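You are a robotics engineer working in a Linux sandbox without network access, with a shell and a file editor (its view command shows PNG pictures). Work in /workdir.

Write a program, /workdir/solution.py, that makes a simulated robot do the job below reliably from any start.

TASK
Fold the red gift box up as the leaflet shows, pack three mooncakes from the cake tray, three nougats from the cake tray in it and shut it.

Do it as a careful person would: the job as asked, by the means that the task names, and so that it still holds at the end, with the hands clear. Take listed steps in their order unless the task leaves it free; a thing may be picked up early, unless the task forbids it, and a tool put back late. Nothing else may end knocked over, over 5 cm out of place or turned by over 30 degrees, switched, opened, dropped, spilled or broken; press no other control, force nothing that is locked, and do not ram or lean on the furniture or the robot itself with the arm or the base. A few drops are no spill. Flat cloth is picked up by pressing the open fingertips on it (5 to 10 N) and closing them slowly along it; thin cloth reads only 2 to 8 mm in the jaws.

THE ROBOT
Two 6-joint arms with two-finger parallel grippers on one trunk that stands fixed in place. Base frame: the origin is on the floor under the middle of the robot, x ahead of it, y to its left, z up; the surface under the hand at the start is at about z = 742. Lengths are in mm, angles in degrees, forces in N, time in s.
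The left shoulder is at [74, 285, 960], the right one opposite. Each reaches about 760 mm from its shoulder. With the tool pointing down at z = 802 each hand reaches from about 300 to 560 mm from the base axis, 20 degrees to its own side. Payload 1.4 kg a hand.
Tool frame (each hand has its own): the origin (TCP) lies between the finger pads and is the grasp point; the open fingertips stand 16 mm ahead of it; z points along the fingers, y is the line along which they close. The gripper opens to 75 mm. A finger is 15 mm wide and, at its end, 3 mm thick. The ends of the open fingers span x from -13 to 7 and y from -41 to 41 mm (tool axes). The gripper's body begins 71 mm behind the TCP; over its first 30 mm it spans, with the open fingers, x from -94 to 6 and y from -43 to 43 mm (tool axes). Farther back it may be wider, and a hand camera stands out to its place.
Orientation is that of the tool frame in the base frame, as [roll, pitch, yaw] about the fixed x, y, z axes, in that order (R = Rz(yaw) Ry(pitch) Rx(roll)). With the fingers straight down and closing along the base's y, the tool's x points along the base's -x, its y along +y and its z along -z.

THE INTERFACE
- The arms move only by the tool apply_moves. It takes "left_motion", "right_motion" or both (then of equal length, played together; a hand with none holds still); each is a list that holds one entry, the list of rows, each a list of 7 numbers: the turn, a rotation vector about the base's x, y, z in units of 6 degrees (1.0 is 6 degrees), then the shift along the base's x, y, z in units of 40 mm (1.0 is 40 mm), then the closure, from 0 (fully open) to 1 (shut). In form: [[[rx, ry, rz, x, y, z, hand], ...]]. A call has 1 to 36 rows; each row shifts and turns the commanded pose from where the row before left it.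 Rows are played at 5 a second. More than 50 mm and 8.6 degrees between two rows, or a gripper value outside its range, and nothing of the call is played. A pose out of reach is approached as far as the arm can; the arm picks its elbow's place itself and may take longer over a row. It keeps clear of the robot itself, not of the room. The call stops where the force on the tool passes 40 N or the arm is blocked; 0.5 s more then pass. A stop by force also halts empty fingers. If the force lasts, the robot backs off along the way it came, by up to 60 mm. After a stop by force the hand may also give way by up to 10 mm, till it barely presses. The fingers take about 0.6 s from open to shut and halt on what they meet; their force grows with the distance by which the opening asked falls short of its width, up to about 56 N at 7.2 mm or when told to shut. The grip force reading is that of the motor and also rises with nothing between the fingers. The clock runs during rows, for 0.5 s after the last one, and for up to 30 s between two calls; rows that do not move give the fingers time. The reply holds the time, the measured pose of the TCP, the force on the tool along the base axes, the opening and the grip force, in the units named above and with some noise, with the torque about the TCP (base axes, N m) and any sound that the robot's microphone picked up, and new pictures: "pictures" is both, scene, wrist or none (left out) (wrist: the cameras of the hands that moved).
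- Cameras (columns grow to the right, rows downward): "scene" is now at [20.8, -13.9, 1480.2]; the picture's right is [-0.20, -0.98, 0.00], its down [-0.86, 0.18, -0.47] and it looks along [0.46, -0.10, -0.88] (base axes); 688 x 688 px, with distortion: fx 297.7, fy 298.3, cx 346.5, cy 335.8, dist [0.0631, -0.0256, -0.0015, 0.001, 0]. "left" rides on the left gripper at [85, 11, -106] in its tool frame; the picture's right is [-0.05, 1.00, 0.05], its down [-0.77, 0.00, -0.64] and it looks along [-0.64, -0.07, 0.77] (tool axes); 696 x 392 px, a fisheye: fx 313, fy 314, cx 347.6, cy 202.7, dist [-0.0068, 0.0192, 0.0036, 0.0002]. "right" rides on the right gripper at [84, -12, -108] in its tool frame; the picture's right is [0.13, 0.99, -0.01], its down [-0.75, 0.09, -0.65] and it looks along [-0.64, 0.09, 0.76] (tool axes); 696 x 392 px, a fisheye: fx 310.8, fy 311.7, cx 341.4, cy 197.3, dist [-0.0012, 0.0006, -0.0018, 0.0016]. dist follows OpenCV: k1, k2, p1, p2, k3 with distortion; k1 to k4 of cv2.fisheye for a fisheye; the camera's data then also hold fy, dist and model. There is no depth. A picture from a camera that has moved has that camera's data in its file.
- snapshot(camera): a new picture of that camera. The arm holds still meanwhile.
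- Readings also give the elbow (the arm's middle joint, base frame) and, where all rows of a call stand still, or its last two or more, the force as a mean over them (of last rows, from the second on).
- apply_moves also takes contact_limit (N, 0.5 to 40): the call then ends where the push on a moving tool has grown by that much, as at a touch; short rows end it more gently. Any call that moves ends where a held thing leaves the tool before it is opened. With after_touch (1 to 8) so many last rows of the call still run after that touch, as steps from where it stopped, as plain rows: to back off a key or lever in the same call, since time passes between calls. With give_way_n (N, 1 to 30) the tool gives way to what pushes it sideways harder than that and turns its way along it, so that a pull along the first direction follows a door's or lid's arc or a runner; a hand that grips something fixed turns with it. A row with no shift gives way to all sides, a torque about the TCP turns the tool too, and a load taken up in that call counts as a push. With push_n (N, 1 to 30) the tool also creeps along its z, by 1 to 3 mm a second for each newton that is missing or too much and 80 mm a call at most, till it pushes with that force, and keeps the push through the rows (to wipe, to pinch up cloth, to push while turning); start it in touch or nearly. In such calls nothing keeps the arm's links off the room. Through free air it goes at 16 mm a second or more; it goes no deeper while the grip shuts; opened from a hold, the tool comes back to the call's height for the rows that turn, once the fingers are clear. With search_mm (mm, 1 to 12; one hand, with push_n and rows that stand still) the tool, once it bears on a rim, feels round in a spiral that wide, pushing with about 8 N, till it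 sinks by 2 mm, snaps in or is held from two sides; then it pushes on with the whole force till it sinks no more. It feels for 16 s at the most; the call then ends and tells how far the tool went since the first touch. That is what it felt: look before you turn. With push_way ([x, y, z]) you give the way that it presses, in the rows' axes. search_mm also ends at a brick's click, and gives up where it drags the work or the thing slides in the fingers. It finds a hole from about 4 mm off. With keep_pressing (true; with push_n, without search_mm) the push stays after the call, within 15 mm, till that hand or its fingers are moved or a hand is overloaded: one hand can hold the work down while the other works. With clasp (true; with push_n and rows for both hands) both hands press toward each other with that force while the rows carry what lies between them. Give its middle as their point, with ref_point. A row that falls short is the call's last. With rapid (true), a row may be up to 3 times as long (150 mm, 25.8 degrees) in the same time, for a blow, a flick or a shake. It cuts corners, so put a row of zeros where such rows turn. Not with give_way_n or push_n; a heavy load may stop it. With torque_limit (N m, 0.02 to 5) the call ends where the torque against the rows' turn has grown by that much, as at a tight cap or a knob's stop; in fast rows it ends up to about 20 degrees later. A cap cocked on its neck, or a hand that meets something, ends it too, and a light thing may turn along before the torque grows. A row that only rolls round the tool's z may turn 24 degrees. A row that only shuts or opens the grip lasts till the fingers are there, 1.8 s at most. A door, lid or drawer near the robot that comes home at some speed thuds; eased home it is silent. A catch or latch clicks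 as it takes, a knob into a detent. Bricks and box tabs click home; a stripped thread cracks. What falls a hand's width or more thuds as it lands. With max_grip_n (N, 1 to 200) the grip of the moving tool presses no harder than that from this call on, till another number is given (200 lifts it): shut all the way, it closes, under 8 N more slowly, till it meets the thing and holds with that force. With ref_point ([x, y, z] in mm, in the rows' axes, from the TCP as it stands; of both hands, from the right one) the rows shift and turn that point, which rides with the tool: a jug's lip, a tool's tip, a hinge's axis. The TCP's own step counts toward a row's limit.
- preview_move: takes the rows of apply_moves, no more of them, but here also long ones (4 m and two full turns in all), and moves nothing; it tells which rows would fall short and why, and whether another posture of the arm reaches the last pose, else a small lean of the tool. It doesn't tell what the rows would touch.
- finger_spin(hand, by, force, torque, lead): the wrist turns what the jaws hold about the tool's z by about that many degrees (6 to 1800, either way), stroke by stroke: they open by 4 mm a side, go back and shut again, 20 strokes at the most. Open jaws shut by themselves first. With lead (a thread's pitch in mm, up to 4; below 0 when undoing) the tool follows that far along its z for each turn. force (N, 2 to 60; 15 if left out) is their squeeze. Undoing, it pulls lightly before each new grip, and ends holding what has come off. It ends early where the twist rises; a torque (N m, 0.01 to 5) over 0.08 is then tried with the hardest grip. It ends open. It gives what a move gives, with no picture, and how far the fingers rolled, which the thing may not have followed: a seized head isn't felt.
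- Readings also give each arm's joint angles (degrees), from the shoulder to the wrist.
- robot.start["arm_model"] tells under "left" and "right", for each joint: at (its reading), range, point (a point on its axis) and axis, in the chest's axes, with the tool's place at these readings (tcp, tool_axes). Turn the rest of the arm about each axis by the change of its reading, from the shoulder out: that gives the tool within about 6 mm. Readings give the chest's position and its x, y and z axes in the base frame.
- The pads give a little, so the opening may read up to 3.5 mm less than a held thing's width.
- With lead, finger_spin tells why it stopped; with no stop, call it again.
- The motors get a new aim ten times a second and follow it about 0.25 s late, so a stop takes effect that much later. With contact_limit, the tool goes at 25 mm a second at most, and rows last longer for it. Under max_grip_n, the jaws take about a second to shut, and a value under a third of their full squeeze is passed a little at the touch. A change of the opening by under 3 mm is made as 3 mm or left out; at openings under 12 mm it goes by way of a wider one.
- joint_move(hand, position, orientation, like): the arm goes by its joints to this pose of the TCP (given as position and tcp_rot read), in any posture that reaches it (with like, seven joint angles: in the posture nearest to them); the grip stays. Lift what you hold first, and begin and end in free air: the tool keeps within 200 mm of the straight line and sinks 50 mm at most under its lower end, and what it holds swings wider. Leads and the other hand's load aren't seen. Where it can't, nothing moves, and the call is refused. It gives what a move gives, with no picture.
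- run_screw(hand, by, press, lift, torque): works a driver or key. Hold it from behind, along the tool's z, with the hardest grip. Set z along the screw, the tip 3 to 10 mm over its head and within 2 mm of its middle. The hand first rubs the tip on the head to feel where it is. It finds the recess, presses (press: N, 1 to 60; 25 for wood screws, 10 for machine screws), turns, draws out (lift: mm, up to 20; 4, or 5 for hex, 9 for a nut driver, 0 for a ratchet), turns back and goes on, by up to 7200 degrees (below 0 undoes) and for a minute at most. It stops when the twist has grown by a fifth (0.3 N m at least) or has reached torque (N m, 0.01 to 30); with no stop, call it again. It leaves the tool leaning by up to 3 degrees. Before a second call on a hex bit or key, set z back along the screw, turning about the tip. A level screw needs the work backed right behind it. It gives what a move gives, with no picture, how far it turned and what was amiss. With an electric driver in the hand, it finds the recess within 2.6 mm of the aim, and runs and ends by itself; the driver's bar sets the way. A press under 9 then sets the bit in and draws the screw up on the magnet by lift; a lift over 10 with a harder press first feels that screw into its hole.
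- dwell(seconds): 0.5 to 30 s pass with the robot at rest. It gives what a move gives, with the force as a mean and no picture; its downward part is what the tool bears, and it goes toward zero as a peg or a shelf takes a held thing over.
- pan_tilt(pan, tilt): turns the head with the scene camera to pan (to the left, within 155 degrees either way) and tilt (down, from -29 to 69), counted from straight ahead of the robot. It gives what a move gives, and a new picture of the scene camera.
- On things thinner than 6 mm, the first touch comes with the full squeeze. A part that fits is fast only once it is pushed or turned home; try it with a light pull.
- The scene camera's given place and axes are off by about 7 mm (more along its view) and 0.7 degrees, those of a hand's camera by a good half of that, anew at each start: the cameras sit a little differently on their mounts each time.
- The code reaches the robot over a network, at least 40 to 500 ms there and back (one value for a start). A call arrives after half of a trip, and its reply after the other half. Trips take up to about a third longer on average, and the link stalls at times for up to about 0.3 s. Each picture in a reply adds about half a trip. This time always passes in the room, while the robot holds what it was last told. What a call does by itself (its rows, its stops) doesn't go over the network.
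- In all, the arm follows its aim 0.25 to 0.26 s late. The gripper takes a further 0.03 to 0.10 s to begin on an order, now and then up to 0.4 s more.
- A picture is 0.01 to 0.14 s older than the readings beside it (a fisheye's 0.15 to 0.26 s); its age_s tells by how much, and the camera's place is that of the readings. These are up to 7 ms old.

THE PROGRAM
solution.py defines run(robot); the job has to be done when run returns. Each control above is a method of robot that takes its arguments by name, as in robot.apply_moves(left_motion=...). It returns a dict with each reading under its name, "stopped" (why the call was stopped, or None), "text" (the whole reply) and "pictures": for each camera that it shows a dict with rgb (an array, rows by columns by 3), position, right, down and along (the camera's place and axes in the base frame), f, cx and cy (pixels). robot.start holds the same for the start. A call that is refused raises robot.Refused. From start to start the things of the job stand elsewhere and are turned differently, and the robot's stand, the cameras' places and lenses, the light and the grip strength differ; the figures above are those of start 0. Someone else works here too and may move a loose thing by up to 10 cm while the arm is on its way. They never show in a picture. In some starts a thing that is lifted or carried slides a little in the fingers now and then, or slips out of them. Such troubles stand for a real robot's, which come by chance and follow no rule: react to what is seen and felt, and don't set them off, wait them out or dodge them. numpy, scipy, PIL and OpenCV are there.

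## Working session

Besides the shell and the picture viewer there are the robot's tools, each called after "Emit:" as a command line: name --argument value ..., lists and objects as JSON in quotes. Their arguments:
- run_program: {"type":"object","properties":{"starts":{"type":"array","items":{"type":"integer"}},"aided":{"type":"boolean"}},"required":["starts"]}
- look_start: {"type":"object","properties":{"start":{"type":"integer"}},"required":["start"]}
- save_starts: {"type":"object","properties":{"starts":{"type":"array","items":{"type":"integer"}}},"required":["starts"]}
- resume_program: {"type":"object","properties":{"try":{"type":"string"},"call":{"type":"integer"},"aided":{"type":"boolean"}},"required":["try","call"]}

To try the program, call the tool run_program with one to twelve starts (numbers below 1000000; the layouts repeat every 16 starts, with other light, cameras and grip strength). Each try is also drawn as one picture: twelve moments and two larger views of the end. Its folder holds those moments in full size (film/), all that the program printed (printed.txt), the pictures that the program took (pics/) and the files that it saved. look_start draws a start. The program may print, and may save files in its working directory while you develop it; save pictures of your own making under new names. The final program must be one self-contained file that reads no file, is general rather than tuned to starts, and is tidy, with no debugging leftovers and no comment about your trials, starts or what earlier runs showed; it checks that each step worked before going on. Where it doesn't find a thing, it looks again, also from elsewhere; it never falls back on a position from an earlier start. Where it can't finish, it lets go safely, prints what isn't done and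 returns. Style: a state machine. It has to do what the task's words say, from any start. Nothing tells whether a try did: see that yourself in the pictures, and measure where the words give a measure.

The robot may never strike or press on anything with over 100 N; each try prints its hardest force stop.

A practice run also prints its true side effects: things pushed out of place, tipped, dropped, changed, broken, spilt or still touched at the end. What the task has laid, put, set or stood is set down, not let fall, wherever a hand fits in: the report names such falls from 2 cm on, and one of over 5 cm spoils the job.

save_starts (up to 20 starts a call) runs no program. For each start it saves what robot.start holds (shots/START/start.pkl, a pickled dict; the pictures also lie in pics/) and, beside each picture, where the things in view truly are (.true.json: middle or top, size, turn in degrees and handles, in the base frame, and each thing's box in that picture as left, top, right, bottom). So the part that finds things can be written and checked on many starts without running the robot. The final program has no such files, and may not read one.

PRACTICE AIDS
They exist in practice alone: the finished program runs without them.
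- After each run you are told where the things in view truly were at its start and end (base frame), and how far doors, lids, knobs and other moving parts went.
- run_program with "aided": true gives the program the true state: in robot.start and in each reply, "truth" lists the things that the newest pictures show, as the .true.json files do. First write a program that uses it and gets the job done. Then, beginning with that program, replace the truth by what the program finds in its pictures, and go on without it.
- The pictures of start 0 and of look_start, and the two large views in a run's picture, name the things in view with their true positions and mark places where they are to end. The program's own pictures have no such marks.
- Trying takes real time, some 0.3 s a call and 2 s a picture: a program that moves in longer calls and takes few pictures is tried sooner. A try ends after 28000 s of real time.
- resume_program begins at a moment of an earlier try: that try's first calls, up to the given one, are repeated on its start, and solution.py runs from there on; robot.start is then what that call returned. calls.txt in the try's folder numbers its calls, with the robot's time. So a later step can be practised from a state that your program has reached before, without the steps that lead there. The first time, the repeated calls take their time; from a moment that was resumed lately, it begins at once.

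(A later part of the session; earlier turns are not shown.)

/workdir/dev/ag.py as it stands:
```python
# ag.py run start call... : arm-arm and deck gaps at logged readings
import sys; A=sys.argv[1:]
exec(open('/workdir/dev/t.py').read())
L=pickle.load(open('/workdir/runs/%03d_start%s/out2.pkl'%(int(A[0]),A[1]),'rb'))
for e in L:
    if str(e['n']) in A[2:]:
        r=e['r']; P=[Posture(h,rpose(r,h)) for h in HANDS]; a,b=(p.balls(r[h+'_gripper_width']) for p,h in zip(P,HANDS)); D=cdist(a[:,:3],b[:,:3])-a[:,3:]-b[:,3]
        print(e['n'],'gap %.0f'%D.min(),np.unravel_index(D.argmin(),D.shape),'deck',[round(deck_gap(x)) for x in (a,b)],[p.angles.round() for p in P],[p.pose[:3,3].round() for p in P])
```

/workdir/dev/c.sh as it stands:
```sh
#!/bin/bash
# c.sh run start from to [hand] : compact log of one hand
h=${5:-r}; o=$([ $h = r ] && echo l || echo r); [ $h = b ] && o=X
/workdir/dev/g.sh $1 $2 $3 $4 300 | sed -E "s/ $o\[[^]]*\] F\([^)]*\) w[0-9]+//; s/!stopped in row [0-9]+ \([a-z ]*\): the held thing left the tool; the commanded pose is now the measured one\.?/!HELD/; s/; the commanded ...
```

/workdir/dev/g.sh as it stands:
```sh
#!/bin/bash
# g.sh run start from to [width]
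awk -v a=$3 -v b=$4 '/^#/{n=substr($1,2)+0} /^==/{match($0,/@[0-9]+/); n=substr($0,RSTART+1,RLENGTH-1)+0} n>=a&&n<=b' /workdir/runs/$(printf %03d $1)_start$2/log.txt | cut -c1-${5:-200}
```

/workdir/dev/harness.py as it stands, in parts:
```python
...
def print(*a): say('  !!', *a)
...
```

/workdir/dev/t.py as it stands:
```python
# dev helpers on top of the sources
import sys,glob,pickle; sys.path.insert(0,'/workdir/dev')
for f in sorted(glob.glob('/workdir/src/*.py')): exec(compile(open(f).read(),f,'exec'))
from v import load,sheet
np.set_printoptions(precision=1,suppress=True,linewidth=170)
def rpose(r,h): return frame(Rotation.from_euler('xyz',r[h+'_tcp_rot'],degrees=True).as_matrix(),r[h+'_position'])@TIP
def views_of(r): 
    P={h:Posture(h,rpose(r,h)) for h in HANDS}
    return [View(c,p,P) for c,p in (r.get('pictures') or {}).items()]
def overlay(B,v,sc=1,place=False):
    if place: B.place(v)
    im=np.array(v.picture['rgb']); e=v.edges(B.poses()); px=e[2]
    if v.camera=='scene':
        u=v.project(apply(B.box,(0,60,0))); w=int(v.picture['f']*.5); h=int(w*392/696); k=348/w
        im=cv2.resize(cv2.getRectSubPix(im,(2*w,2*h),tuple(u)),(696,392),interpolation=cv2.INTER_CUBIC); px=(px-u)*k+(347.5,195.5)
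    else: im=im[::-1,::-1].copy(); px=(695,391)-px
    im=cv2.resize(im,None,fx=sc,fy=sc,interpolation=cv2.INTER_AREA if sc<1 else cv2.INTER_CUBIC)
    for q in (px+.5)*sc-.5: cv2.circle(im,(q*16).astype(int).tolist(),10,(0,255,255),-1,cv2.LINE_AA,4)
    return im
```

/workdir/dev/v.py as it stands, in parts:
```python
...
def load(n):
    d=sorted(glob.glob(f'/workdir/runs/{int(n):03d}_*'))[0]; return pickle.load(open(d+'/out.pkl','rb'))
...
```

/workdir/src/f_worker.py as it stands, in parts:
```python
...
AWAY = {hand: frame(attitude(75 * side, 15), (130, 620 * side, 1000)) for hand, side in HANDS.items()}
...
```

```bash
cd /workdir && bash dev/c.sh 94 14 496 534 b | cut -c1-150 | grep -v "^#5[012][0-9] [lr].*w0$" ; python dev/ag.py 94 14 596 597 601 605 2>&1 | tail -12; sed -n '/^class Posture/,/^def deck_gap/p' src/a_geometry.py; grep -n "JOINT_RANGE =" src/a_geometry.py
```

```text
#496 l[-1 -53 70] F(0 1 2) w0 r[60 251 70] F(0 -0 1) w0
   ways r(60,250)0 l(0,-55)0
#499 l[-0 -54 5] F(-0 0 1) w0 r[60 249 4] F(1 0 1) w0
#504 l[92 16 -0] F(6 0 11) w0 r[1 302 -0] F(0 5 13) w0 B(392,127,-177)
#505 l[101 19 -0] F(8 -3 13) w0 r[-1 303 -0] F(-9 3 12) w0 B(388,127,-176)
#507 l[24 -172 158] F(2 0 0) w75 r[109 136 156] F(0 -2 -2) w75
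   sv 0.98 (395,124,-176)e(7,-3,0,0) lfe=89(79)
#511 l[0 -28 70] F(-1 1 1) w0 r[92 200 69] F(-1 -0 1) w40
   ways r(1,-10)10 l(0,-31)14
#519 l[-1 -33 -1] F(0 -1 20) w0 r[92 201 22] F(1 0 2) w40
#520 r[96 203 21] F(0 2 1) w2 B(389,127,-175) rlw=81
#521 l[-2 -33 -1] F(0 -0 22) w0 r[96 198 39] F(-1 -1 -5) w3 lid=-5
#522 l[-2 -34 -1] F(1 -0 21) w0 r[96 182 65] F(-0 -1 -5) w3 rlw=82
#523 l[-2 -34 -1] F(1 -0 23) w0 r[96 161 86] F(-3 -3 -6) w3 lid=-6
#524 l[-2 -33 -1] F(-3 2 23) w0 r[97 135 102] F(-3 -5 -6) w3 rlw=83 lid=-8
#525 l[-2 -32 -1] F(-2 2 24) w0 r[98 109 110] F(-3 -9 -7) w4 rlw=84 lid=-10
#527 l[-2 -33 -1] F(0 -0 22) w0 r[96 165 79] F(0 4 1) w3 rlw=82 lid=8
#528 r[94 168 80] F(-1 -2 0) w40
#529 l[-2 -33 -1] F(0 -0 23) w0 r[94 144 130] F(-3 -4 -1) w40
#530 l[-2 -31 18] F(-0 1 -1) w0
#531 l[78 -55 164] F(2 -1 0) w75 r[100 265 162] F(2 2 1) w75 lid=-1
   sv 0.92 (395,125,-176)e(6,-2,-0,-1) bw=24(-0) lfe=89(79) rlw=91(82)
== raise back @534 t=1227 cpu=178
596 gap 552 (np.int64(30), np.int64(30)) deck [97, 76] [array([-78.,   8.,  87.,  72.,  89.,  -3.]), array([-20.,  41.,  93.,  43., 106.,  78.])] [array([ 127.,  614., 1000.]), array([ 447., -445.,  767.])]
597 gap 289 (np.int64(30), np.int64(16)) deck [97, -15] [array([-78.,   8.,  87.,  72.,  89.,  -3.]), array([ 55., 100.,  18., -44., 102.,  60.])] [array([ 127.,  614., 1000.]), array([510., 338., 893.])]
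601 gap 289 (np.int64(30), np.int64(16)) deck [97, -16] [array([-77.,  10.,  77.,  79.,  89.,  -2.]), array([ 55., 101.,  19., -44., 102.,  60.])] [array([ 136.,  615., 1032.]), array([510., 338., 891.])]
605 gap 288 (np.int64(30), np.int64(16)) deck [97, -17] [array([-75.,  10.,  69.,  84.,  89.,  -1.]), array([ 55., 101.,  18., -45., 102.,  60.])] [array([ 145.,  616., 1063.]), array([509., 337., 894.])]
class Posture:
    """The joints of an arm that put its fingertips at a pose."""

    def __init__(self, hand, pose):
        side, foot, back, fingers = HANDS[hand], FOOT[hand], pose[..., :3, 0], pose[..., :3, 2]
        wrist = apply(pose, (-46, 0, -182.5))
        aim = azimuth(hand, wrist)
        out, across = heading(aim), heading(aim + 90)
        link = unit(fingers - scaled(dot(fingers, across), across))
        shoulder, knuckle = foot + 20 * out, wrist - 74 * link
        span = knuckle - shoulder
        stretch = (dot(span, span) - 264 ** 2 - 252.2 ** 2) / (2 * 264 * 252.2)
        bend = np.arccos(np.clip(stretch, -1, 1))
        lift = np.arctan2(dot(span, out), span @ Z) - np.arctan2(252.2 * np.sin(bend), 264 + 252.2 * np.cos(bend))
        elbow = shoulder + 264 * (scaled(np.sin(lift), out) + scaled(np.cos(lift), Z))
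        slope = np.arctan2(dot(link, out), link @ Z) % (2 * np.pi)
        swing = np.cross(across, link)
        spin = np.arctan2(dot(np.cross(swing, back), fingers), dot(swing, back))
        lift, bend, slope, lean, spin = np.degrees([lift, bend, slope, np.arcsin(dot(fingers, across)), spin])
        self.angles = np.stack([-side * aim, lift, bend + 13.8, slope - lift - bend - 13.8,
                                90 + side * lean, -side * spin], -1)
        self.margin = np.minimum(self.angles - JOINT_RANGE[:, 0], JOINT_RANGE[:, 1] - self.angles).min(-1)
        self.pose = pose
        self.points = np.array([foot + 0 * wrist, shoulder, elbow, knuckle, wrist, wrist])
        self.axes = np.array([Z + 0 * wrist, across, across, across, swing, fingers])

    def displacement(self, offsets):
        """The motion of the hand when each joint turns by its offset."""
        return reduce(np.matmul, about(self.points, self.axes, offsets))

    def torques(self, point, force):
        return dot(np.cross(point - self.points, force), self.axes)

    def led(self, force):
        """The pose to ask of the soft joints so that the fingertips push with a force."""
        return self.displacement((self.torques(self.pose[..., :3, 3], force).T / JOINT_STIFFNESS).T) @ self.pose

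    def weight(self):
        """The torque of the arm's own weight on each joint, in N m."""
        hand = self.torques(apply(self.pose, (-35, 0, -110)), -10 * Z)
        wrist = self.torques(self.points[3], -10 * Z) * [1, 1, 1, 0, 0, 0]
        elbow = self.torques(self.points[2], -12 * Z) * [1, 1, 0, 0, 0, 0]
        return (hand + wrist + elbow) / 1000

    def balls(self, opening):
        """Balls that cover the hand, the wrist, the forearm and the upper arm."""
        shoulder, elbow, knuckle, wrist = self.points[1:5]
        arm = np.stack([wrist - 66 * self.axes[4], wrist, (wrist + knuckle) / 2,
                        *np.linspace(knuckle, elbow + 40 * Z, 7), *np.linspace(elbow, shoulder, 7)[:5]], -2)
        radii = [39, 40, 46, 48, 42, 40, 44, 57, 66, 62] + [55] * 5
        return np.concatenate([hand_balls(self.pose, opening), balls_at(arm, radii)], -2)


def deck_gap(balls):
123:JOINT_RANGE = np.array([[-148, 173], [-88, 118], [14, 175], [-88, 88], [2, 178], [-118, 118]])
```

```bash
cd /workdir && cat dev/pr.py; python dev/pr.py 94 2>&1 | cut -c1-170 | head -80
```

```text
# prise statistics
import sys,glob,re
for run in sys.argv[1:]:
  for d in sorted(glob.glob(f'/workdir/runs/{int(run):03d}_*'),key=lambda d:int(d.split('start')[1])):
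    L=open(d+'/log.txt').read().split('\n')
    for i,l in enumerate(L):
        m=re.match(r'   ways (\w)\((-?\d+,-?1,-?\d+,\d+,\d+)\)',l)
        if not m: continue
        j=next(k for k in range(i,len(L)) if L[k].startswith('==')); S=L[i+1:j]
        two=[k for k,s in enumerate(S) if ' l[' in s and ' r[' in s]
        if not two: continue
        f=lambda s:(lambda q:q[1].replace('.0','')+' F'+q[2] if q else '')(re.search(' '+m[1]+r'(\[.*?\]) F(\(.*?\))',s))+''.join(' '+x for x in re.findall(r'\b((?:ls|rs|iw|wt|fw|llw|rlw|lf)=-?\d+)',s))
        r=lambda s:re.sub(r'(-?\d+\.\d)(?= )',lambda q:'%.0f'%float(q[1]),s)
        print(d.split('start')[1],S[two[0]].split()[0],m[1],m[2],'SLIP' if any('slipped' in s for s in S) else 'ok',r(' | '.join(f(S[k]) for k in [two[0]-1]+two[:2])))
1 #59 r -66,1,12,6,72 SLIP [-126 -68 1.2] F(-3 -3 7) | [-66 -59 41.6] F(5 8 -2) ls=10
1 #76 r -66,1,12,6,72 ok [-127 -68 1.6] F(3 5 6) | [-90 -68 38.3] F(-9 -9 2) ls=54 | [-127 -68 24.7] F(3 6 -2) ls=24
1 #99 l 0,-1,0,6,72 ok [124 2 3.3] F(4 2 6) | [100 4 37.6] F(13 3 3) rs=43 | [130 1 25.2] F(-6 -0 0) rs=18
1 #218 r 0,-1,0,6,72 ok [-1 -166 -0.8] F(-3 -1 8) | [2 -123 64.5] F(0 -0 -1) wt=-1 fw=1 iw=-1 | [-1 -170 25] F(-0 0 2)
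1 #241 r 0,-1,0,6,72 ok [1 -166 -0.6] F(1 0 6) | [2 -123 64.7] F(-3 -2 0) wt=1 iw=-1 | [0 -169 27.3] F(1 0 1)
1 #263 r 0,-1,0,6,72 ok [1 -166 -0.1] F(3 2 7) | [0 -136 65.6] F(4 -3 1) iw=15 wt=18 fw=24 | [-0 -170 26.1] F(0 1 2) iw=1 wt=3 fw=4
1 #364 r 5,1,12,6,72 SLIP [-112 225 0.5] F(-2 -4 7) | [-52 235 38.1] F(-1 -1 1) rlw=1 llw=6
1 #384 r 5,1,12,6,72 ok [-110 224 1.1] F(0 1 7) | [-88 223 29.8] F(-4 6 2) llw=44 | [-115 226 19.6] F(2 4 -1) llw=18
1 #407 l -5,1,12,6,72 ok [109 226 0.8] F(-5 0 6) | [90 228 25.5] F(8 6 0) rlw=33 | [115 227 20.7] F(-6 1 1) rlw=12
1 #431 l 0,1,0,6,72 ok [-1 317 2] F(1 1 10) | [3 303 27.6] F(-2 11 -1) lf=10 | [-0 323 21.1] F(0 -1 1) lf=0
1 #452 l 0,1,0,6,72 ok [-0 318 1.8] F(-1 -1 7) | [-0 286 32.7] F(-2 5 2) lf=58 | [-1 321 20.2] F(1 0 1) lf=27
1 #471 l 0,1,0,6,72 ok  | [-1 302 36] F(1 -0 -2) | [3 256 22.7] F(-4 1 3) lf=154
4 #73 r -33,-1,0,6,72 SLIP [-127 -35 0.2] F(-1 -2 5) | [-54 -35 47.7] F(2 2 -1) ls=7
4 #93 r -33,-1,0,6,72 ok [-126 -35 0.5] F(-2 -1 9) | [-89 -36 38.2] F(-8 -5 2) ls=51 | [-128 -34 23.7] F(3 1 0) ls=22
4 #127 l -66,1,12,6,72 ok [125 65 2.7] F(3 -2 5) | [100 66 34.9] F(5 4 0) rs=38 | [129 66 24.3] F(-9 3 1) ls=79 rs=15
4 #248 r 0,-1,0,6,72 ok [0 -166 0.9] F(-1 -1 6) | [6 -121 66.9] F(-2 -2 -2) fw=1 wt=-1 iw=-1 | [1 -170 24.9] F(6 2 -1)
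4 #271 r 0,-1,0,6,72 ok [1 -166 1.2] F(5 1 7) | [4 -120 65.7] F(-1 -0 -2) | [-0 -171 25.3] F(6 1 -2)
4 #293 r 0,-1,0,6,72 ok [1 -166 1.2] F(1 0 5) | [1 -139 66] F(-2 -6 1) iw=16 wt=19 fw=23 | [-0 -171 26.3] F(-6 -1 2) iw=1 wt=3 fw=4
4 #371 r -7,1,12,6,72 ok [-111 211 -1.6] F(-1 1 6) | [-90 212 24.6] F(-11 -7 1) llw=36 | [-115 213 17.5] F(1 4 -0) llw=14
4 #391 l -28,-1,-10,6,72 SLIP [110 250 3.7] F(0 1 5) | [38 260 32.9] F(1 0 -1) rlw=6
4 #408 l -28,-1,-10,6,72 ok [110 249 3.7] F(-6 -1 6) | [89 248 29.4] F(14 1 2) rlw=42 | [115 249 20.5] F(-6 -0 1) rlw=17
4 #432 l 0,1,0,6,72 ok [1 317 0.3] F(3 -1 9) | [4 302 28.6] F(-2 13 -0) lf=11 | [-0 322 22.2] F(4 -1 -2) lf=0
4 #453 l 0,1,0,6,72 ok [2 316 2.2] F(5 -0 6) | [3 303 29.5] F(-1 13 -2) lf=15 | [1 323 19.9] F(-0 -0 1) lf=0
4 #478 l 0,1,0,6,72 ok [3 316 1.8] F(-1 -0 7) | [3 290 31.7] F(2 8 3) lf=52 | [0 322 23.5] F(2 -1 2) lf=24
8 #89 r -33,1,12,6,72 SLIP [-125 -34 2.3] F(-1 -1 10) | [-62 -22 47.7] F(-0 -1 -1) rs=1 ls=2
8 #108 r 0,1,0,6,72 ok [-125 1 2.2] F(-2 -4 7) | [-98 3 37] F(-11 -7 2) ls=41 | [-129 -0 24.8] F(0 -0 1) ls=16
8 #134 l 0,1,12,6,72 ok [122 1 -0.4] F(-6 4 6) | [94 2 32.3] F(13 -1 1) rs=39 | [128 -1 25.5] F(-9 4 0) rs=15
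8 #255 r 0,-1,0,6,72 ok [2 -166 -0.8] F(4 2 7) | [5 -119 65.3] F(1 0 -1) fw=1 wt=-1 iw=-1 | [1 -169 25.4] F(5 3 -1)
8 #279 r 0,-1,0,6,72 ok [1 -166 -0.6] F(6 2 6) | [5 -119 64.5] F(-1 -1 -0) wt=0 iw=0 | [-0 -171 26.6] F(0 1 2)
8 #304 r 0,-1,0,6,72 ok [1 -166 -1.1] F(-2 -2 8) | [1 -137 65.5] F(-4 -9 2) iw=16 wt=18 fw=24 | [-1 -169 26.1] F(2 2 0) iw=0 wt=2 fw=5
8 #385 r -7,1,12,6,72 ok [-111 212 3] F(-1 -2 6) | [-96 210 22.8] F(-0 0 1) llw=1 rlw=1
8 #404 r -7,1,12,6,72 ok [-109 214 3] F(3 5 7) | [-91 212 29.6] F(-8 -1 0) llw=36 | [-116 214 18] F(0 -0 -0) llw=14
8 #430 l 7,1,0,6,72 ok [111 214 -0.8] F(-1 -1 5) | [90 213 26.1] F(9 3 1) rlw=37 | [116 215 21.4] F(-8 2 1) rlw=15
8 #457 l 0,1,0,6,72 ok [1 317 0.5] F(-2 -0 11) | [1 304 27.5] F(-3 11 -2) lf=12 | [1 308 29.8] F(-1 0 -0) lf=0
8 #479 l 0,1,0,6,72 ok [0 316 1.1] F(-3 -1 10) | [3 302 28.1] F(-2 13 -1) lf=10 | [1 322 20.2] F(1 -0 1) lf=0
8 #504 l 0,1,0,6,72 ok [-0 317 1.2] F(-0 -1 8) | [1 289 31.1] F(-3 6 2) lf=54 | [-0 321 22.8] F(1 -0 0) lf=25
8 #523 l 0,1,0,6,72 ok  | [-0 302 35.8] F(-4 1 0) | [4 256 23.2] F(-4 1 4) lf=152
10 #72 l -33,-1,12,6,72 SLIP [-125 -31 4.2] F(3 -1 10) | [-57 -45 52.2] F(-0 -1 -2) ls=3
10 #90 l 0,-1,12,6,72 ok [-125 2 3.1] F(-2 1 9) | [-89 -2 41.2] F(-10 6 2) ls=46 | [-129 1 23.8] F(2 -2 -1) ls=19
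10 #113 r 66,-1,12,6,72 SLIP [125 -66 0.7] F(3 2 6) | [60 -78 34.3] F(8 4 -2) rs=10
10 #132 r 66,-1,12,6,72 ok [124 -66 0.6] F(-5 -2 5) | [94 -66 34.2] F(1 -4 2) rs=50 | [128 -66 24.4] F(-10 -4 0) rs=22
10 #236 r 0,-1,0,6,72 ok [2 -166 0.8] F(5 2 5) | [8 -116 69.1] F(-3 -2 0) fw=1 | [1 -171 24.9] F(0 2 1)
10 #259 r 0,-1,0,6,72 ok [2 -166 0.8] F(-2 -1 5) | [9 -118 68.8] F(-5 -3 0) fw=1 iw=-1 | [1 -170 25.4] F(2 2 -1)
10 #283 r 0,-1,0,6,72 ok [1 -166 0.4] F(2 -0 8) | [8 -117 68.2] F(-4 -1 -0) fw=1 | [-1 -169 25.6] F(2 1 -0)
10 #307 r 0,-1,0,6,72 ok [1 -166 0.4] F(1 1 7) | [1 -134 67.5] F(-3 -5 0) iw=16 wt=20 fw=25 | [1 -170 25.9] F(0 1 1) iw=2 wt=5 fw=5
10 #391 l 28,1,-10,6,72 SLIP [-110 251 1.2] F(-1 2 12) | [-43 255 36.8] F(2 -0 -3) llw=7
10 #409 l 5,1,-10,6,72 ok [-110 228 3.2] F(-2 0 7) | [-85 229 33] F(-3 -1 1) llw=48 | [-116 225 20.6] F(2 -1 -1) llw=21
10 #443 l -5,-1,-10,6,72 SLIP [110 228 0.5] F(-5 0 5) | [36 232 30.3] F(5 -0 -0)
10 #464 l -5,-1,-10,6,72 SLIP [111 227 -0.2] F(-6 2 6) | [38 233 31.5] F(7 -1 -2)
10 #484 l -5,-1,-10,6,72 SLIP [111 228 0.9] F(2 0 4) | [36 233 31] F(4 0 -1) llw=92
10 #505 l -5,-1,-10,6,72 SLIP [111 227 0.5] F(-6 1 6) | [37 234 32.3] F(-3 0 0)
10 #524 l -5,-1,-10,6,72 SLIP [110 228 0.9] F(-0 0 4) | [35 233 31.6] F(5 -1 -1)
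10 #546 l -5,-1,-10,6,72 SLIP [111 226 0.6] F(-5 1 6) | [37 234 31.2] F(5 -1 -2)
10 #567 l -5,-1,-10,6,72 SLIP [110 228 0.8] F(-4 1 7) | [36 234 32.3] F(4 -2 -1) rlw=1
10 #587 l -5,-1,-10,6,72 ok [110 228 0.9] F(-4 1 6) | [89 230 28.8] F(11 -3 2) rlw=40 | [116 226 22.9] F(-8 1 0) rlw=16
12 #62 l 0,1,-10,6,72 SLIP [-124 3 2.6] F(-2 -0 7) | [-58 22 43.7] F(-3 0 1)
12 #79 l -33,1,-10,6,72 SLIP [-124 -33 3.5] F(-0 0 8) | [-59 -12 41.7] F(0 1 -2) ls=6
12 #96 l -33,1,-10,6,72 ok [-123 -32 3.6] F(3 0 10) | [-92 -29 39.2] F(-7 3 0) ls=47 | [-127 -31 23.2] F(4 -0 -2) ls=20
12 #135 r 33,-1,0,6,72 ok [124 -33 -0.8] F(4 5 11) | [103 -33 30] F(10 -6 0) rs=32 | [130 -34 25.8] F(-2 -2 1) rs=12
12 #250 r 0,-1,0,6,72 ok [1 -168 1.5] F(-3 -2 8) | [7 -114 69.8] F(-4 -2 0) fw=1 | [-0 -170 26.6] F(2 2 1)
12 #271 r 0,-1,0,6,72 ok [-1 -167 1.3] F(-0 -1 10) | [2 -133 67.1] F(-6 -7 2) iw=15 wt=18 fw=26 | [-0 -170 25.9] F(-2 0 2) iw=1 wt=3 fw=6
12 #347 l -7,1,0,6,72 SLIP [-112 214 2.5] F(-2 -0 7) | [-37 227 42.9] F(-5 1 -0)
12 #366 l -7,1,0,6,72 SLIP [-111 215 2.5] F(-2 1 8) | [-44 226 39.9] F(-2 1 0) llw=6
12 #385 l -7,1,0,6,72 ok [-111 214 2.7] F(-2 1 9) | [-84 218 32] F(-12 7 4) llw=46 | [-116 213 20.8] F(4 -1 -4) llw=20
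12 #436 l -5,-1,-10,6,72 SLIP [110 226 1.1] F(-5 1 8) | [41 228 33.5] F(7 -1 -3) rlw=10
12 #457 l -5,-1,-10,6,72 ok [111 226 1.3] F(-6 1 6) | [83 227 31.4] F(11 -2 3) rlw=55 | [115 225 20.9] F(-9 2 1) rlw=26
12 #479 l 0,1,0,6,72 ok [2 316 1.8] F(4 -0 7) | [3 302 29.2] F(6 12 -1) lf=13 | [0 323 22] F(-4 0 2) lf=0
12 #501 l 0,1,0,6,72 ok [2 316 1.7] F(1 -0 6) | [2 302 28.7] F(-1 12 -0) lf=14 | [-0 322 23.4] F(-2 0 0) lf=0
12 #522 l 0,1,0,6,72 ok [1 316 1.2] F(3 -1 7) | [2 301 27.3] F(4 11 -0) lf=13 | [-0 323 21.4] F(-3 1 1) lf=0
12 #546 l 0,1,0,6,72 ok [2 317 1.5] F(3 -1 7) | [2 293 30.2] F(7 8 1) lf=47 | [-2 323 24.3] F(-2 0 1) lf=20
14 #59 l 0,-1,-10,6,72 SLIP [-124 -2 2.7] F(-2 -0 7) | [-53 -7 36.8] F(3 -0 -1) ls=8
14 #76 l 0,-1,-10,6,72 ok [-123 -1 3] F(-8 -0 6) | [-96 -2 37.2] F(13 -2 2) ls=50 | [-128 -0 23.6] F(-6 -1 1) ls=22
14 #112 l -33,1,-10,6,72 SLIP [124 32 3.5] F(0 1 7) | [48 25 49.7] F(-3 0 1)
14 #132 l -33,1,0,6,72 SLIP [124 31 1.8] F(-1 0 9) | [56 30 46] F(1 -1 -2) rs=11
14 #151 l 0,1,0,6,72 ok [125 -1 1.3] F(-2 1 12) | [81 -3 40.2] F(-8 3 4) rs=64 | [127 -1 23.6] F(2 -2 -2) rs=35
14 #253 l 0,1,0,6,72 ok [-2 -167 1.8] F(2 0 5) | [-0 -122 66.8] F(2 0 -2) fw=1 | [0 -170 26.8] F(-9 0 0)
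14 #277 l 0,1,0,6,72 ok [-2 -167 1.4] F(-2 1 7) | [1 -122 66.9] F(4 -1 -1) fw=1 iw=-1 | [0 -171 28] F(-9 -1 1)
14 #300 l 0,1,0,6,72 ok [-1 -167 1.5] F(6 0 5) | [1 -122 66.7] F(6 0 -1) iw=-1 | [1 -170 27.1] F(-8 -0 1)
14 #322 l 0,1,0,6,72 ok [-1 -166 1.9] F(4 -0 6) | [1 -121 67.5] F(1 0 -2) | [1 -170 26.1] F(-6 -1 1)
14 #407 r 28,-1,0,6,72 ok [-112 248 -1.4] F(4 4 5) | [-94 248 24] F(14 -1 -0) llw=32 | [-114 249 18.2] F(-5 -2 1) llw=10
```

```bash
cd /workdir && sed -n '/^class Crease/,$p' src/a_geometry.py
```

```text
class Crease:
    """A crease in the box frame, with the ways in which its panel points and moves at each angle."""

    AJAR = 44  # bent this far, it no longer springs back flat

    def __init__(self, angles, name):
        panel = PANELS[name]
        pose = panel_poses(np.eye(4), angles)[panel.parent]
        self.name, self.middle = name, apply(pose, panel.hinge)
        self.flat, self.normal = pose[:3, :3] @ panel.outward, pose[:3, 2]
        self.axis = np.cross(self.flat, self.normal)
        self.span = length(panel.corners[1] - panel.corners[0])
        depths = (panel.corners - panel.hinge) @ panel.outward
        self.depth = depths.max()
        rim = (apply(pose, panel.corners[depths > self.depth - 1]) - self.middle) @ self.axis
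        self.places = np.linspace(rim.min() + 18, rim.max() - 18, 5)  # along the cut edge opposite

    def radial(self, angle):
        return turn(self.axis, angle) @ self.flat

    def onward(self, angle):
        return self.radial(angle + 90)

    def edge(self, angle):
        return self.middle + self.depth * self.radial(angle)

    def push(self, angle, radius):
        """The force that bends the crease this far."""
        return self.onward(angle) * 0.014 * self.span * (11 + angle - 0.6 * max(angle - 35, 0)) / radius

    def state(self, angle):
        return {self.name: angle}


def front(wall, knee):
    """The creases of the front; the two on either side of the wall top make its knee."""
    top = max(0.55 * min(knee, 60), knee - 120)
    return {"front wall": wall, "wall top": top, "inner wall": knee - top}


class Front(Crease):
    """The three creases of the front as one: its angle is their sum, shared as they yield to a push at the edge."""

    AJAR = 68

    def __init__(self, angles):
        super().__init__(angles, "front wall")
        self.depth, self.places = 49.6, (-22, 0, 22)  # between the tabs

    @staticmethod
    def wall(angle):
        return np.interp(angle, (0, 38, 56, 78, 140, 152), (0, 2, 12, 30, 90, 92))

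    def edge(self, angle, wall=None):
        wall = self.wall(angle) if wall is None else wall
        return self.middle + (53.1, 6.8, self.depth) @ self.radial(np.linspace(wall, angle, 3))

    def push(self, angle, radius):
        return self.onward(angle) * min(30 + 2 * angle, 110) / radius

    def state(self, angle):
        return front(self.wall(angle), angle - self.wall(angle))
```

```bash
cd /workdir && bash dev/c.sh 94 10 428 443 b | cut -c1-170; bash dev/c.sh 94 1 424 433 b | cut -c1-170;  bash dev/c.sh 94 1 210 221 b | cut -c1-170; cat dev/e1.py | head -50; ls dev
```

```text
#428 l[-78 148 157] F(2 -2 0) w73 r[-21 -166 159] F(-3 -3 -2) w75
   sv 0.99 (346,-42,-11)e(10,0,-1,1)
#432 l[110 226 71] F(-1 -0 1) w73 r[-39 222 70] F(1 1 1) w0
   ways l(-5,-1,-10,6,72)12 r(-38,224)26
#435 r[-38 223 5] F(-0 0 1) w0
#436 r[-38 222 3] F(0 2 5) w0
#437 r[-38 222 2] F(-2 -2 6) w0
#438 r[-39 215 -4] F(1 2 20) w0
#439 l[109 226 6] F(-2 0 -0) w73
#440 l[110 227 1] F(6 -1 2) w73
#441 l[110 227 0] F(-4 1 3) w73
#442 l[110 227 0] F(-5 0 5) w73
#443 l[36 232 30] F(5 -0 -0) w73 r[-36 215 -3] F(-3 4 19) w0 B(337,-41,-11)
  !! crease lid: the fingertip slipped off the card's edge
== crease lid @443 t=953 cpu=110
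#424 r[-1 148 -0] F(-5 -3 5) w0
#425 r[-2 149 -0] F(-4 -3 6) w0
#426 r[-7 144 -7] F(2 2 22) w0
#427 l[-0 316 5] F(-2 -1 3) w74
#428 l[-0 317 2] F(-2 0 3) w74
#429 l[-0 316 2] F(0 1 7) w74
#430 l[-0 317 2] F(1 1 10) w74
#431 l[2 302 27] F(-2 11 -1) w72 r[-8 146 -6] F(3 -4 23) w0 B(484,-35,19) lf=10 lid=5
#432 l[-0 322 21] F(0 -1 1) w72 r[-7 143 -7] F(-1 -0 21) w0 lf=0 lid=0
#433 l[-0 321 2] F(2 0 8) w72 r[-7 143 -7] F(-0 1 21) w0
#210 l[1 64 3] F(-2 1 6) w0
#211 l[-3 72 -0] F(2 -5 19) w0 B(365,-3,13)
#212 r[-1 -164 5] F(-2 -2 2) w72
#213 r[-1 -165 1] F(-0 -1 1) w72
#214 r[-0 -166 -0] F(-2 -1 4) w72
#215 r[-0 -166 -0] F(-2 0 2) w72
#216 r[-1 -166 -0] F(-5 -1 5) w72
#217 r[-1 -166 -0] F(-3 -1 8) w72
#218 l[-4 73 -0] F(1 -0 21) w0 r[1 -122 64] F(0 -0 -1) w52 B(364,-1,13) wt=-1 fw=1 iw=-1
#219 l[-3 74 -0] F(2 -3 16) w0 r[-0 -169 25] F(-0 0 2) w72
#220 l[-3 74 -0] F(2 -2 17) w0 r[-0 -169 2] F(-1 0 2) w72
#221 l[-4 74 -0] F(-0 -2 22) w0 r[0 -29 74] F(-6 -3 1) w26 B(364,0,13) fw=0
def main(j):
    until(j,'find cakes'); topview(j,'top')
    A=j.belief.angles; w1,w2=packing(j.belief.box,'right'),shutting(A); B=j.belief.box
    for T in [B]+[frame(turn(Z,s),(x,y,B[2,3])) for x,y,s in product((380,420),(0,60),(-15,))]:
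        say(PB(T),I([plan(w,T,j.room).cost for w in (w1,w2)]),j.fits(B,T),I(plan(j.sliding(B,T),B,j.room).cost),';')
    until(j,'clear box'); j.step(); topview(j,'top')
ag.py
b.py
c.sh
col.py
colfit.py
e1.py
e2.py
e3.py
e4.py
e5.py
e6.py
e7.py
fake.py
feas.py
ff.py
fit0.py
full.py
g.sh
harness.py
l.sh
lib0.py
ll.sh
mk.py
ov.py
p.py
pr.py
rp.py
s.py
scenes.py
shut_ok.py
sl.py
sub.py
sum.py
t.py
trays.py
tv.py
v.py
```

```bash
cd /workdir && python dev/pr.py 91 2>&1 | cut -c1-105 | head -50; python dev/pr.py 94 | tail -8 | cut -c1-110; grep -n "JOINT_STIFFNESS =" src/*.py
```

```text
0 #77 l 0,1,0,6,72 SLIP [-127 1 1.8] F(-3 1 6) | [-112 1 9.6] F(-11 4 -4) ls=6 | [-15 -6 69.9] F(-0 -0 -1
0 #96 l 0,1,0,6,72 ok [-128 1 1.3] F(-2 2 12) | [-107 -1 7.8] F(-5 0 -3) ls=4 | [-94 -1 38.1] F(-13 8 3) 
0 #135 r 0,-1,12,6,72 ok [123 -4 1.4] F(4 1 9) | [111 -3 5.7] F(3 -7 0) rs=3 | [95 -3 41] F(12 -2 4) rs=4
1 #62 r -66,1,12,10,40 SLIP [-142 -67 1.4] F(2 3 8) | [-129 -67 8.2] F(-12 -8 -2) ls=4 | [-52 -47 67.5] F
1 #96 r 33,1,0,6,72 ok [-125 33 -4.1] F(-3 -4 6) | [-115 33 -1.1] F(-12 -10 -8) | [-98 38 33.2] F(-13 -4 
1 #119 l -66,1,12,6,72 SLIP [123 67 4.6] F(6 -4 6) | [110 66 11.6] F(13 1 -3) rs=7 | [79 70 45.2] F(6 1 2
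1 #225 r 0,-1,0,6,72 ok [2 -167 -1.2] F(4 1 8) | [1 -155 4.2] F(4 -9 -2) fw=1 | [1 -143 35.2] F(5 -13 3) 
1 #251 r 0,-1,0,6,72 ok [1 -166 -1.3] F(-4 -1 6) | [0 -153 3.9] F(9 -8 1) iw=5 wt=7 | [-0 -134 34.8] F(2 
1 #277 r 0,-1,0,6,72 SLIP [2 -168 -1.4] F(6 2 8) | [1 -147 5.8] F(0 -9 2) iw=9 wt=20 | [-0 -111 39.6] F(1
1 #297 r 0,-1,0,6,72 SLIP [2 -168 -0.4] F(4 2 5) | [1 -145 8.9] F(3 -6 1) iw=10 wt=22 | [1 -111 40.4] F(1
1 #318 r 0,-1,0,6,72 SLIP [-0 -166 -0.7] F(-2 -0 6) | [1 -140 8.4] F(-1 -7 2) iw=12 wt=27 fw=0 | [2 -109 
2 #85 r -33,1,12,6,72 SLIP [-125 -37 -2.4] F(1 2 6) | [-110 -36 3.8] F(-7 1 -1) ls=4 | [-79 -30 42.2] F(-
2 #247 r -66,1,12,6,72 ok  | [-119 -66 25.3] F(-1 -1 2) | [-56 -63 34.2] F(1 7 4) ls=137
2 #267 l 0,-1,-10,6,72 SLIP [124 -0 4] F(-6 -0 6) | [112 -1 9.5] F(15 3 -4) rs=5 | [59 1 45.7] F(7 0 -1) 
2 #282 l 0,-1,-10,6,72 ok  | [111 0 34.2] F(-3 0 -0) | [56 2 33.8] F(-1 1 7) rs=137
2 #414 r 0,-1,0,6,72 ok [-0 -167 0.4] F(5 4 7) | [1 -155 6.2] F(-0 -10 -1) fw=1 | [1 -140 36.9] F(-1 -13 
2 #441 r 0,-1,0,10,40 SLIP [1 -184 0.3] F(-2 -2 6) | [4 -168 6] F(-2 -12 0) wt=6 | [9 -122 44.4] F(-2 -7 
3 #73 r 0,-1,0,6,72 SLIP [-126 -2 -3.1] F(-0 -1 8) | [-109 0 2.1] F(-9 -6 -2) ls=4 | [-52 5 48.4] F(2 3 -
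3 #88 r -66,-1,0,6,72 ok  | [-113 -67 35.1] F(-3 -3 1) | [-56 -68 33.5] F(-3 -2 6) ls=136
3 #122 l -66,1,12,6,72 SLIP [124 67 2.1] F(-8 1 6) | [112 68 7.7] F(3 6 -1) rs=5 | [68 72 43.3] F(11 0 1)
3 #136 l -33,1,12,6,72 ok  | [114 34 30.3] F(6 -2 -1) | [56 37 34] F(2 3 6) rs=136
3 #286 r 0,-1,0,10,40 ok [1 -182 -0.4] F(-0 -1 7) | [1 -171 4.6] F(6 -8 -2) fw=1 | [0 -160 34.9] F(3 -14 
3 #314 r 0,-1,0,10,40 SLIP [2 -182 0.2] F(4 1 6) | [2 -167 5.8] F(0 -9 -1) iw=6 wt=7 | [1 -126 40.6] F(-0
5 #94 r -66,-1,-10,6,72 ok [-127 -68 0.8] F(-1 -2 10) | [-112 -68 4.7] F(-12 -5 -2) ls=1 | [-95 -68 37.6]
5 #131 l -33,1,12,6,72 ok [124 34 1.9] F(-3 2 7) | [113 34 7.1] F(12 2 -0) rs=4 | [98 34 40.3] F(14 1 4) 
5 #236 r 0,-1,0,10,40 ok [2 -183 -0.9] F(-2 -2 5) | [2 -170 3.9] F(7 -8 -1) fw=1 | [2 -158 35.7] F(8 -11 
5 #265 r 0,-1,0,6,72 ok [3 -166 -0.8] F(-2 0 6) | [3 -152 4.5] F(-1 -10 2) iw=6 wt=8 | [2 -121 35.1] F(1 
5 #289 r 0,-1,0,6,72 SLIP [1 -166 -0.6] F(2 1 6) | [1 -137 9] F(-3 -7 4) iw=15 wt=26 fw=0 | [1 -111 38.8]
6 #65 r -66,1,12,6,72 SLIP [-124 -68 3.5] F(1 2 6) | [-111 -68 8.5] F(-10 -3 -0) ls=2 | [-50 -54 53.7] F(
6 #81 r -66,1,12,6,72 SLIP [-124 -66 3.9] F(-2 -8 5) | [-111 -66 8.8] F(-10 2 -2) ls=3 | [-79 -62 46.7] F
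6 #96 r -66,1,12,6,72 ok  | [-119 -66 26.2] F(-4 -8 1) | [-56 -64 33.1] F(0 8 6) ls=138
6 #116 l 66,1,12,6,72 SLIP [123 -65 2.6] F(-5 2 8) | [111 -66 8.6] F(6 1 -1) rs=6 | [56 -62 44.2] F(11 -1
6 #141 l 33,-1,0,6,72 ok  | [120 -35 24.9] F(-0 0 1) | [54 -32 34.8] F(-1 1 7) rs=137
6 #266 r 0,-1,0,6,72 ok [1 -166 0.2] F(-1 -1 6) | [1 -154 5.1] F(2 -9 -1) fw=1 | [1 -139 38.2] F(-2 -14 3
6 #290 r 0,-1,0,6,72 ok [0 -166 -0] F(3 2 8) | [1 -153 5.2] F(6 -5 -3) wt=4 | [1 -140 36.7] F(1 -12 3) iw
6 #317 r 0,-1,0,6,72 SLIP [1 -166 0.2] F(-2 -4 6) | [2 -151 5.8] F(-5 -16 2) iw=4 wt=13 | [7 -104 43.1] F
6 #340 r 0,-1,0,6,72 SLIP [0 -167 0.4] F(2 1 5) | [7 -120 14.9] F(6 4 -2) wt=32 fw=13 iw=9
7 #82 r -33,-1,-10,6,72 ok [-127 -35 0.4] F(-1 -2 7) | [-114 -38 4.4] F(-2 -2 -4) ls=1 | [-95 -38 35.6] F
7 #132 l 0,-1,-10,6,72 SLIP [123 -1 4.8] F(-8 2 6) | [113 -2 10.3] F(15 -3 -4) rs=5 | [74 -2 56.4] F(8 2 
7 #147 l 0,-1,-10,6,72 ok  | [108 -0 37.5] F(8 -2 -1) | [57 3 34.5] F(3 2 7) rs=138
7 #250 r 0,-1,0,6,72 ok [0 -167 -0.8] F(4 2 9) | [2 -154 4] F(1 -10 -2) fw=1 | [2 -144 34.2] F(-1 -14 3) 
7 #277 r 0,-1,0,6,72 ok [-0 -167 -0.8] F(0 -1 7) | [2 -153 4.9] F(6 -6 -1) iw=4 wt=5 | [3 -136 35.3] F(2 
7 #302 r 0,-1,0,6,72 SLIP [0 -167 -0.6] F(-1 0 6) | [4 -141 8] F(-1 -8 1) iw=26 wt=11 fw=0 | [10 -107 40]
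8 #110 r 0,1,0,6,72 ok [-124 0 4.1] F(-1 -1 6) | [-113 0 8.6] F(-9 -0 -2) ls=2 | [-97 1 43.5] F(-12 0 2) 
8 #132 l 0,-1,-10,10,40 SLIP [140 1 3.5] F(-5 1 7) | [129 -1 9.7] F(10 -0 -1) rs=6 | [73 -0 47.9] F(-1 0 
8 #147 l 0,1,12,6,72 ok  | [111 1 32.9] F(4 -1 -1) | [57 2 34.6] F(2 1 8) rs=137
8 #246 r 0,-1,0,6,72 ok [1 -167 2] F(-2 -1 5) | [1 -154 7.3] F(-1 -11 1) fw=1 | [1 -139 37.3] F(3 -11 1) 
8 #272 r 0,-1,0,6,72 SLIP [1 -166 1.8] F(2 1 6) | [2 -150 7.3] F(-3 -10 0) iw=6 wt=10 | [6 -109 40.7] F(-
12 #69 l 0,1,0,6,72 ok [-123 1 1.3] F(-3 0 5) | [-112 2 5.9] F(-8 5 -2) ls=3 | [-93 8 36.2] F(-11 8 2) ls
12 #107 r 66,-1,12,10,40 ok [141 -68 1.1] F(-5 -2 5) | [126 -68 8.1] F(4 -8 -1) rs=5 | [110 -68 41.8] F(1
14 #253 l 0,1,0,6,72 ok [-2 -167 1.8] F(2 0 5) | [-0 -122 66.8] F(2 0 -2) fw=1 | [0 -170 26.8] F(-9 0 0)
14 #277 l 0,1,0,6,72 ok [-2 -167 1.4] F(-2 1 7) | [1 -122 66.9] F(4 -1 -1) fw=1 iw=-1 | [0 -171 28] F(-9 -1 1)
14 #300 l 0,1,0,6,72 ok [-1 -167 1.5] F(6 0 5) | [1 -122 66.7] F(6 0 -1) iw=-1 | [1 -170 27.1] F(-8 -0 1)
14 #322 l 0,1,0,6,72 ok [-1 -166 1.9] F(4 -0 6) | [1 -121 67.5] F(1 0 -2) | [1 -170 26.1] F(-6 -1 1)
14 #407 r 28,-1,0,6,72 ok [-112 248 -1.4] F(4 4 5) | [-94 248 24] F(14 -1 -0) llw=32 | [-114 249 18.2] F(-5 -2
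14 #443 l -5,-1,0,6,72 SLIP [112 227 4.2] F(-0 0 8) | [62 239 36.7] F(0 -1 -0) rlw=9
14 #461 l -5,-1,0,6,72 ok [110 227 4.4] F(-1 2 5) | [83 228 34.7] F(-6 4 2) rlw=51 | [115 227 18.9] F(2 -3 -1)
14 #485 r 0,-1,0,6,72 ok [-1 317 0.9] F(-1 -0 7) | [-2 296 29.9] F(-7 -11 1) lf=39 | [1 322 22.5] F(3 0 -0) lf
src/a_geometry.py:124:JOINT_STIFFNESS = np.array([310, 310, 310, 9.4, 9.4, 9.4]) * 1000 * np.pi / 180  # N mm per degree
```

```bash
cd /workdir
python -c "
import pickle
L=pickle.load(open('runs/094_start12/out2.pkl','rb'))
e=[x for x in L if x['n']==61][0]
for k in ('red gift box','left side'): print(e['T'][k])
print(e['r']['text'][:900])
"; cat dev/b.py; sed -n '/^def make_panels/,/^PANELS/p' src/a_geometry.py
```

```text
{'name': 'red gift box', 'centre': [448.0, 216.0, 738.0], 'size': [203.0, 173.0, 3.0], 'yaw': -32.0, 'tilt': 0, 'foot_top_z': [736.0, 740.0]}
{'name': 'red gift box left side', 'centre': [339.0, 283.0, 738.0], 'moves': 'turns', 'axis': [0.53, 0.85, 0.0], 'pivot': [362.0, 269.0, 738.0], 'now': 0.0, 'shut_open': [90.0, 0.0]}
time_s: 136.2
left_position: [345.1, 288.1, 755.8]
left_tcp_rot: [-174.6, -9.2, -122.2]
left_contact_force: [-1.6, -0.5, 6.9]
left_torque: [0.16, 0.11, -0.04]
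left_gripper_width: 72.0
left_grasp_force: 0.0
left_joint angles: [-10.2, 32.1, 0.0, 123.3, 26.9, 79.6, 47.9]
left_elbow: [218.1, 328.2, 1184.1]
right_position: [480.7, 138.9, 747.8]
right_tcp_rot: [-155.5, 1.6, -32.6]
right_contact_force: [3.9, 3.8, 18.1]
right_torque: [0.09, -0.17, -0.06]
right_gripper_width: 0.0
right_grasp_force: 38.7
right_joint angles: [49.0, 68.9, 0.0, 55.2, 31.9, 85.1, -97.0]
right_elbow: [234.9, -99.0, 1054.8]
left joints allow a turn about the tool's z of: [180.0, -70.0]
chest position: [-0.2, -0.1, 960.0]
chest axes: [[1.0, 0.0, 0.0003], [0.0, 1.0, 0.0001], [-0.0003, -0.0001, 1.0]]
head pan, tilt: [-0.1, 62.1]
# b.py exp [run call] : sources + harness + experiment -> solution.py ;  b.py final : sources only
import sys,glob,base64,zlib
s=''.join(open(f).read() for f in sorted(glob.glob('/workdir/src/*.py')))
if sys.argv[1]!='final':
    st=''
    if len(sys.argv)>2:
        r,_,k=sys.argv[2].partition('.'); d=sorted(glob.glob(f'/workdir/runs/{int(r):03d}_'+('start'+k if k else '*')))[0]; st=base64.b64encode(zlib.compress(open(f'{d}/cp{sys.argv[3]}.pkl','rb').read())).decode()
    s+=open('/workdir/dev/harness.py').read()+f'STATE={st!r}\n'+open(f'/workdir/dev/{sys.argv[1]}.py').read()
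compile(s,'s','exec'); open('/workdir/solution.py','w').write(s)
def make_panels():
    outlines = {
        "floor": (None, [(-101.5, -86.5), (101.5, -86.5), (101.5, 86.7), (-101.5, 86.7)]),
        "front wall": ("floor", [(-103, -86.5), (103, -86.5), (103, -139.6), (-103, -139.6)]),
        "wall top": ("front wall", [(-100, -139.6), (100, -139.6), (100, -146.4), (-100, -146.4)]),
        "inner wall": ("wall top", [(-99, -146.4), (99, -146.4), (96.5, -196), (-96.5, -196)]),
        "back wall": ("floor", [(-103, 86.7), (103, 86.7), (103, 140), (-103, 140)]),
        "lid": ("back wall", [(-97, 140), (97, 140), (97, 303), (-97, 303)]),
        "lid flap": ("lid", [(-90, 303), (90, 303), (80, 347), (-80, 347)]),
    }
    ear = np.array([(104, 83.3), (152.5, 83.3), (152.5, 122.5), (142.5, 142.5), (104, 142.5)])
    wall = np.array([(101.5, -84), (101.5, 84), (154.5, 84), (154.5, -84)])
    wing = np.array([(97, 295.5), (97, 146.5), (112, 155), (126, 171), (141, 196), (141, 279)])
    for side, sign in (("left", -1), ("right", 1)):
        outlines[side + " side"] = ("floor", wall * (sign, 1))
        outlines[side + " front ear"] = (side + " side", ear * (sign, -1))
        outlines[side + " back ear"] = (side + " side", ear * (sign, 1))
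        outlines[side + " lid wing"] = ("lid", wing * (sign, 1))
    panels = {}
    for name, (parent, outline) in outlines.items():
        corners = np.c_[outline, np.zeros(len(outline))]
        hinge = corners[:2].mean(0)
        normal = unit(np.cross(corners[1] - corners[0], Z))
        panels[name] = Panel(parent, corners, hinge, normal * np.sign(normal @ (corners[2] - hinge)))
    return panels


PANELS = make_panels()
```

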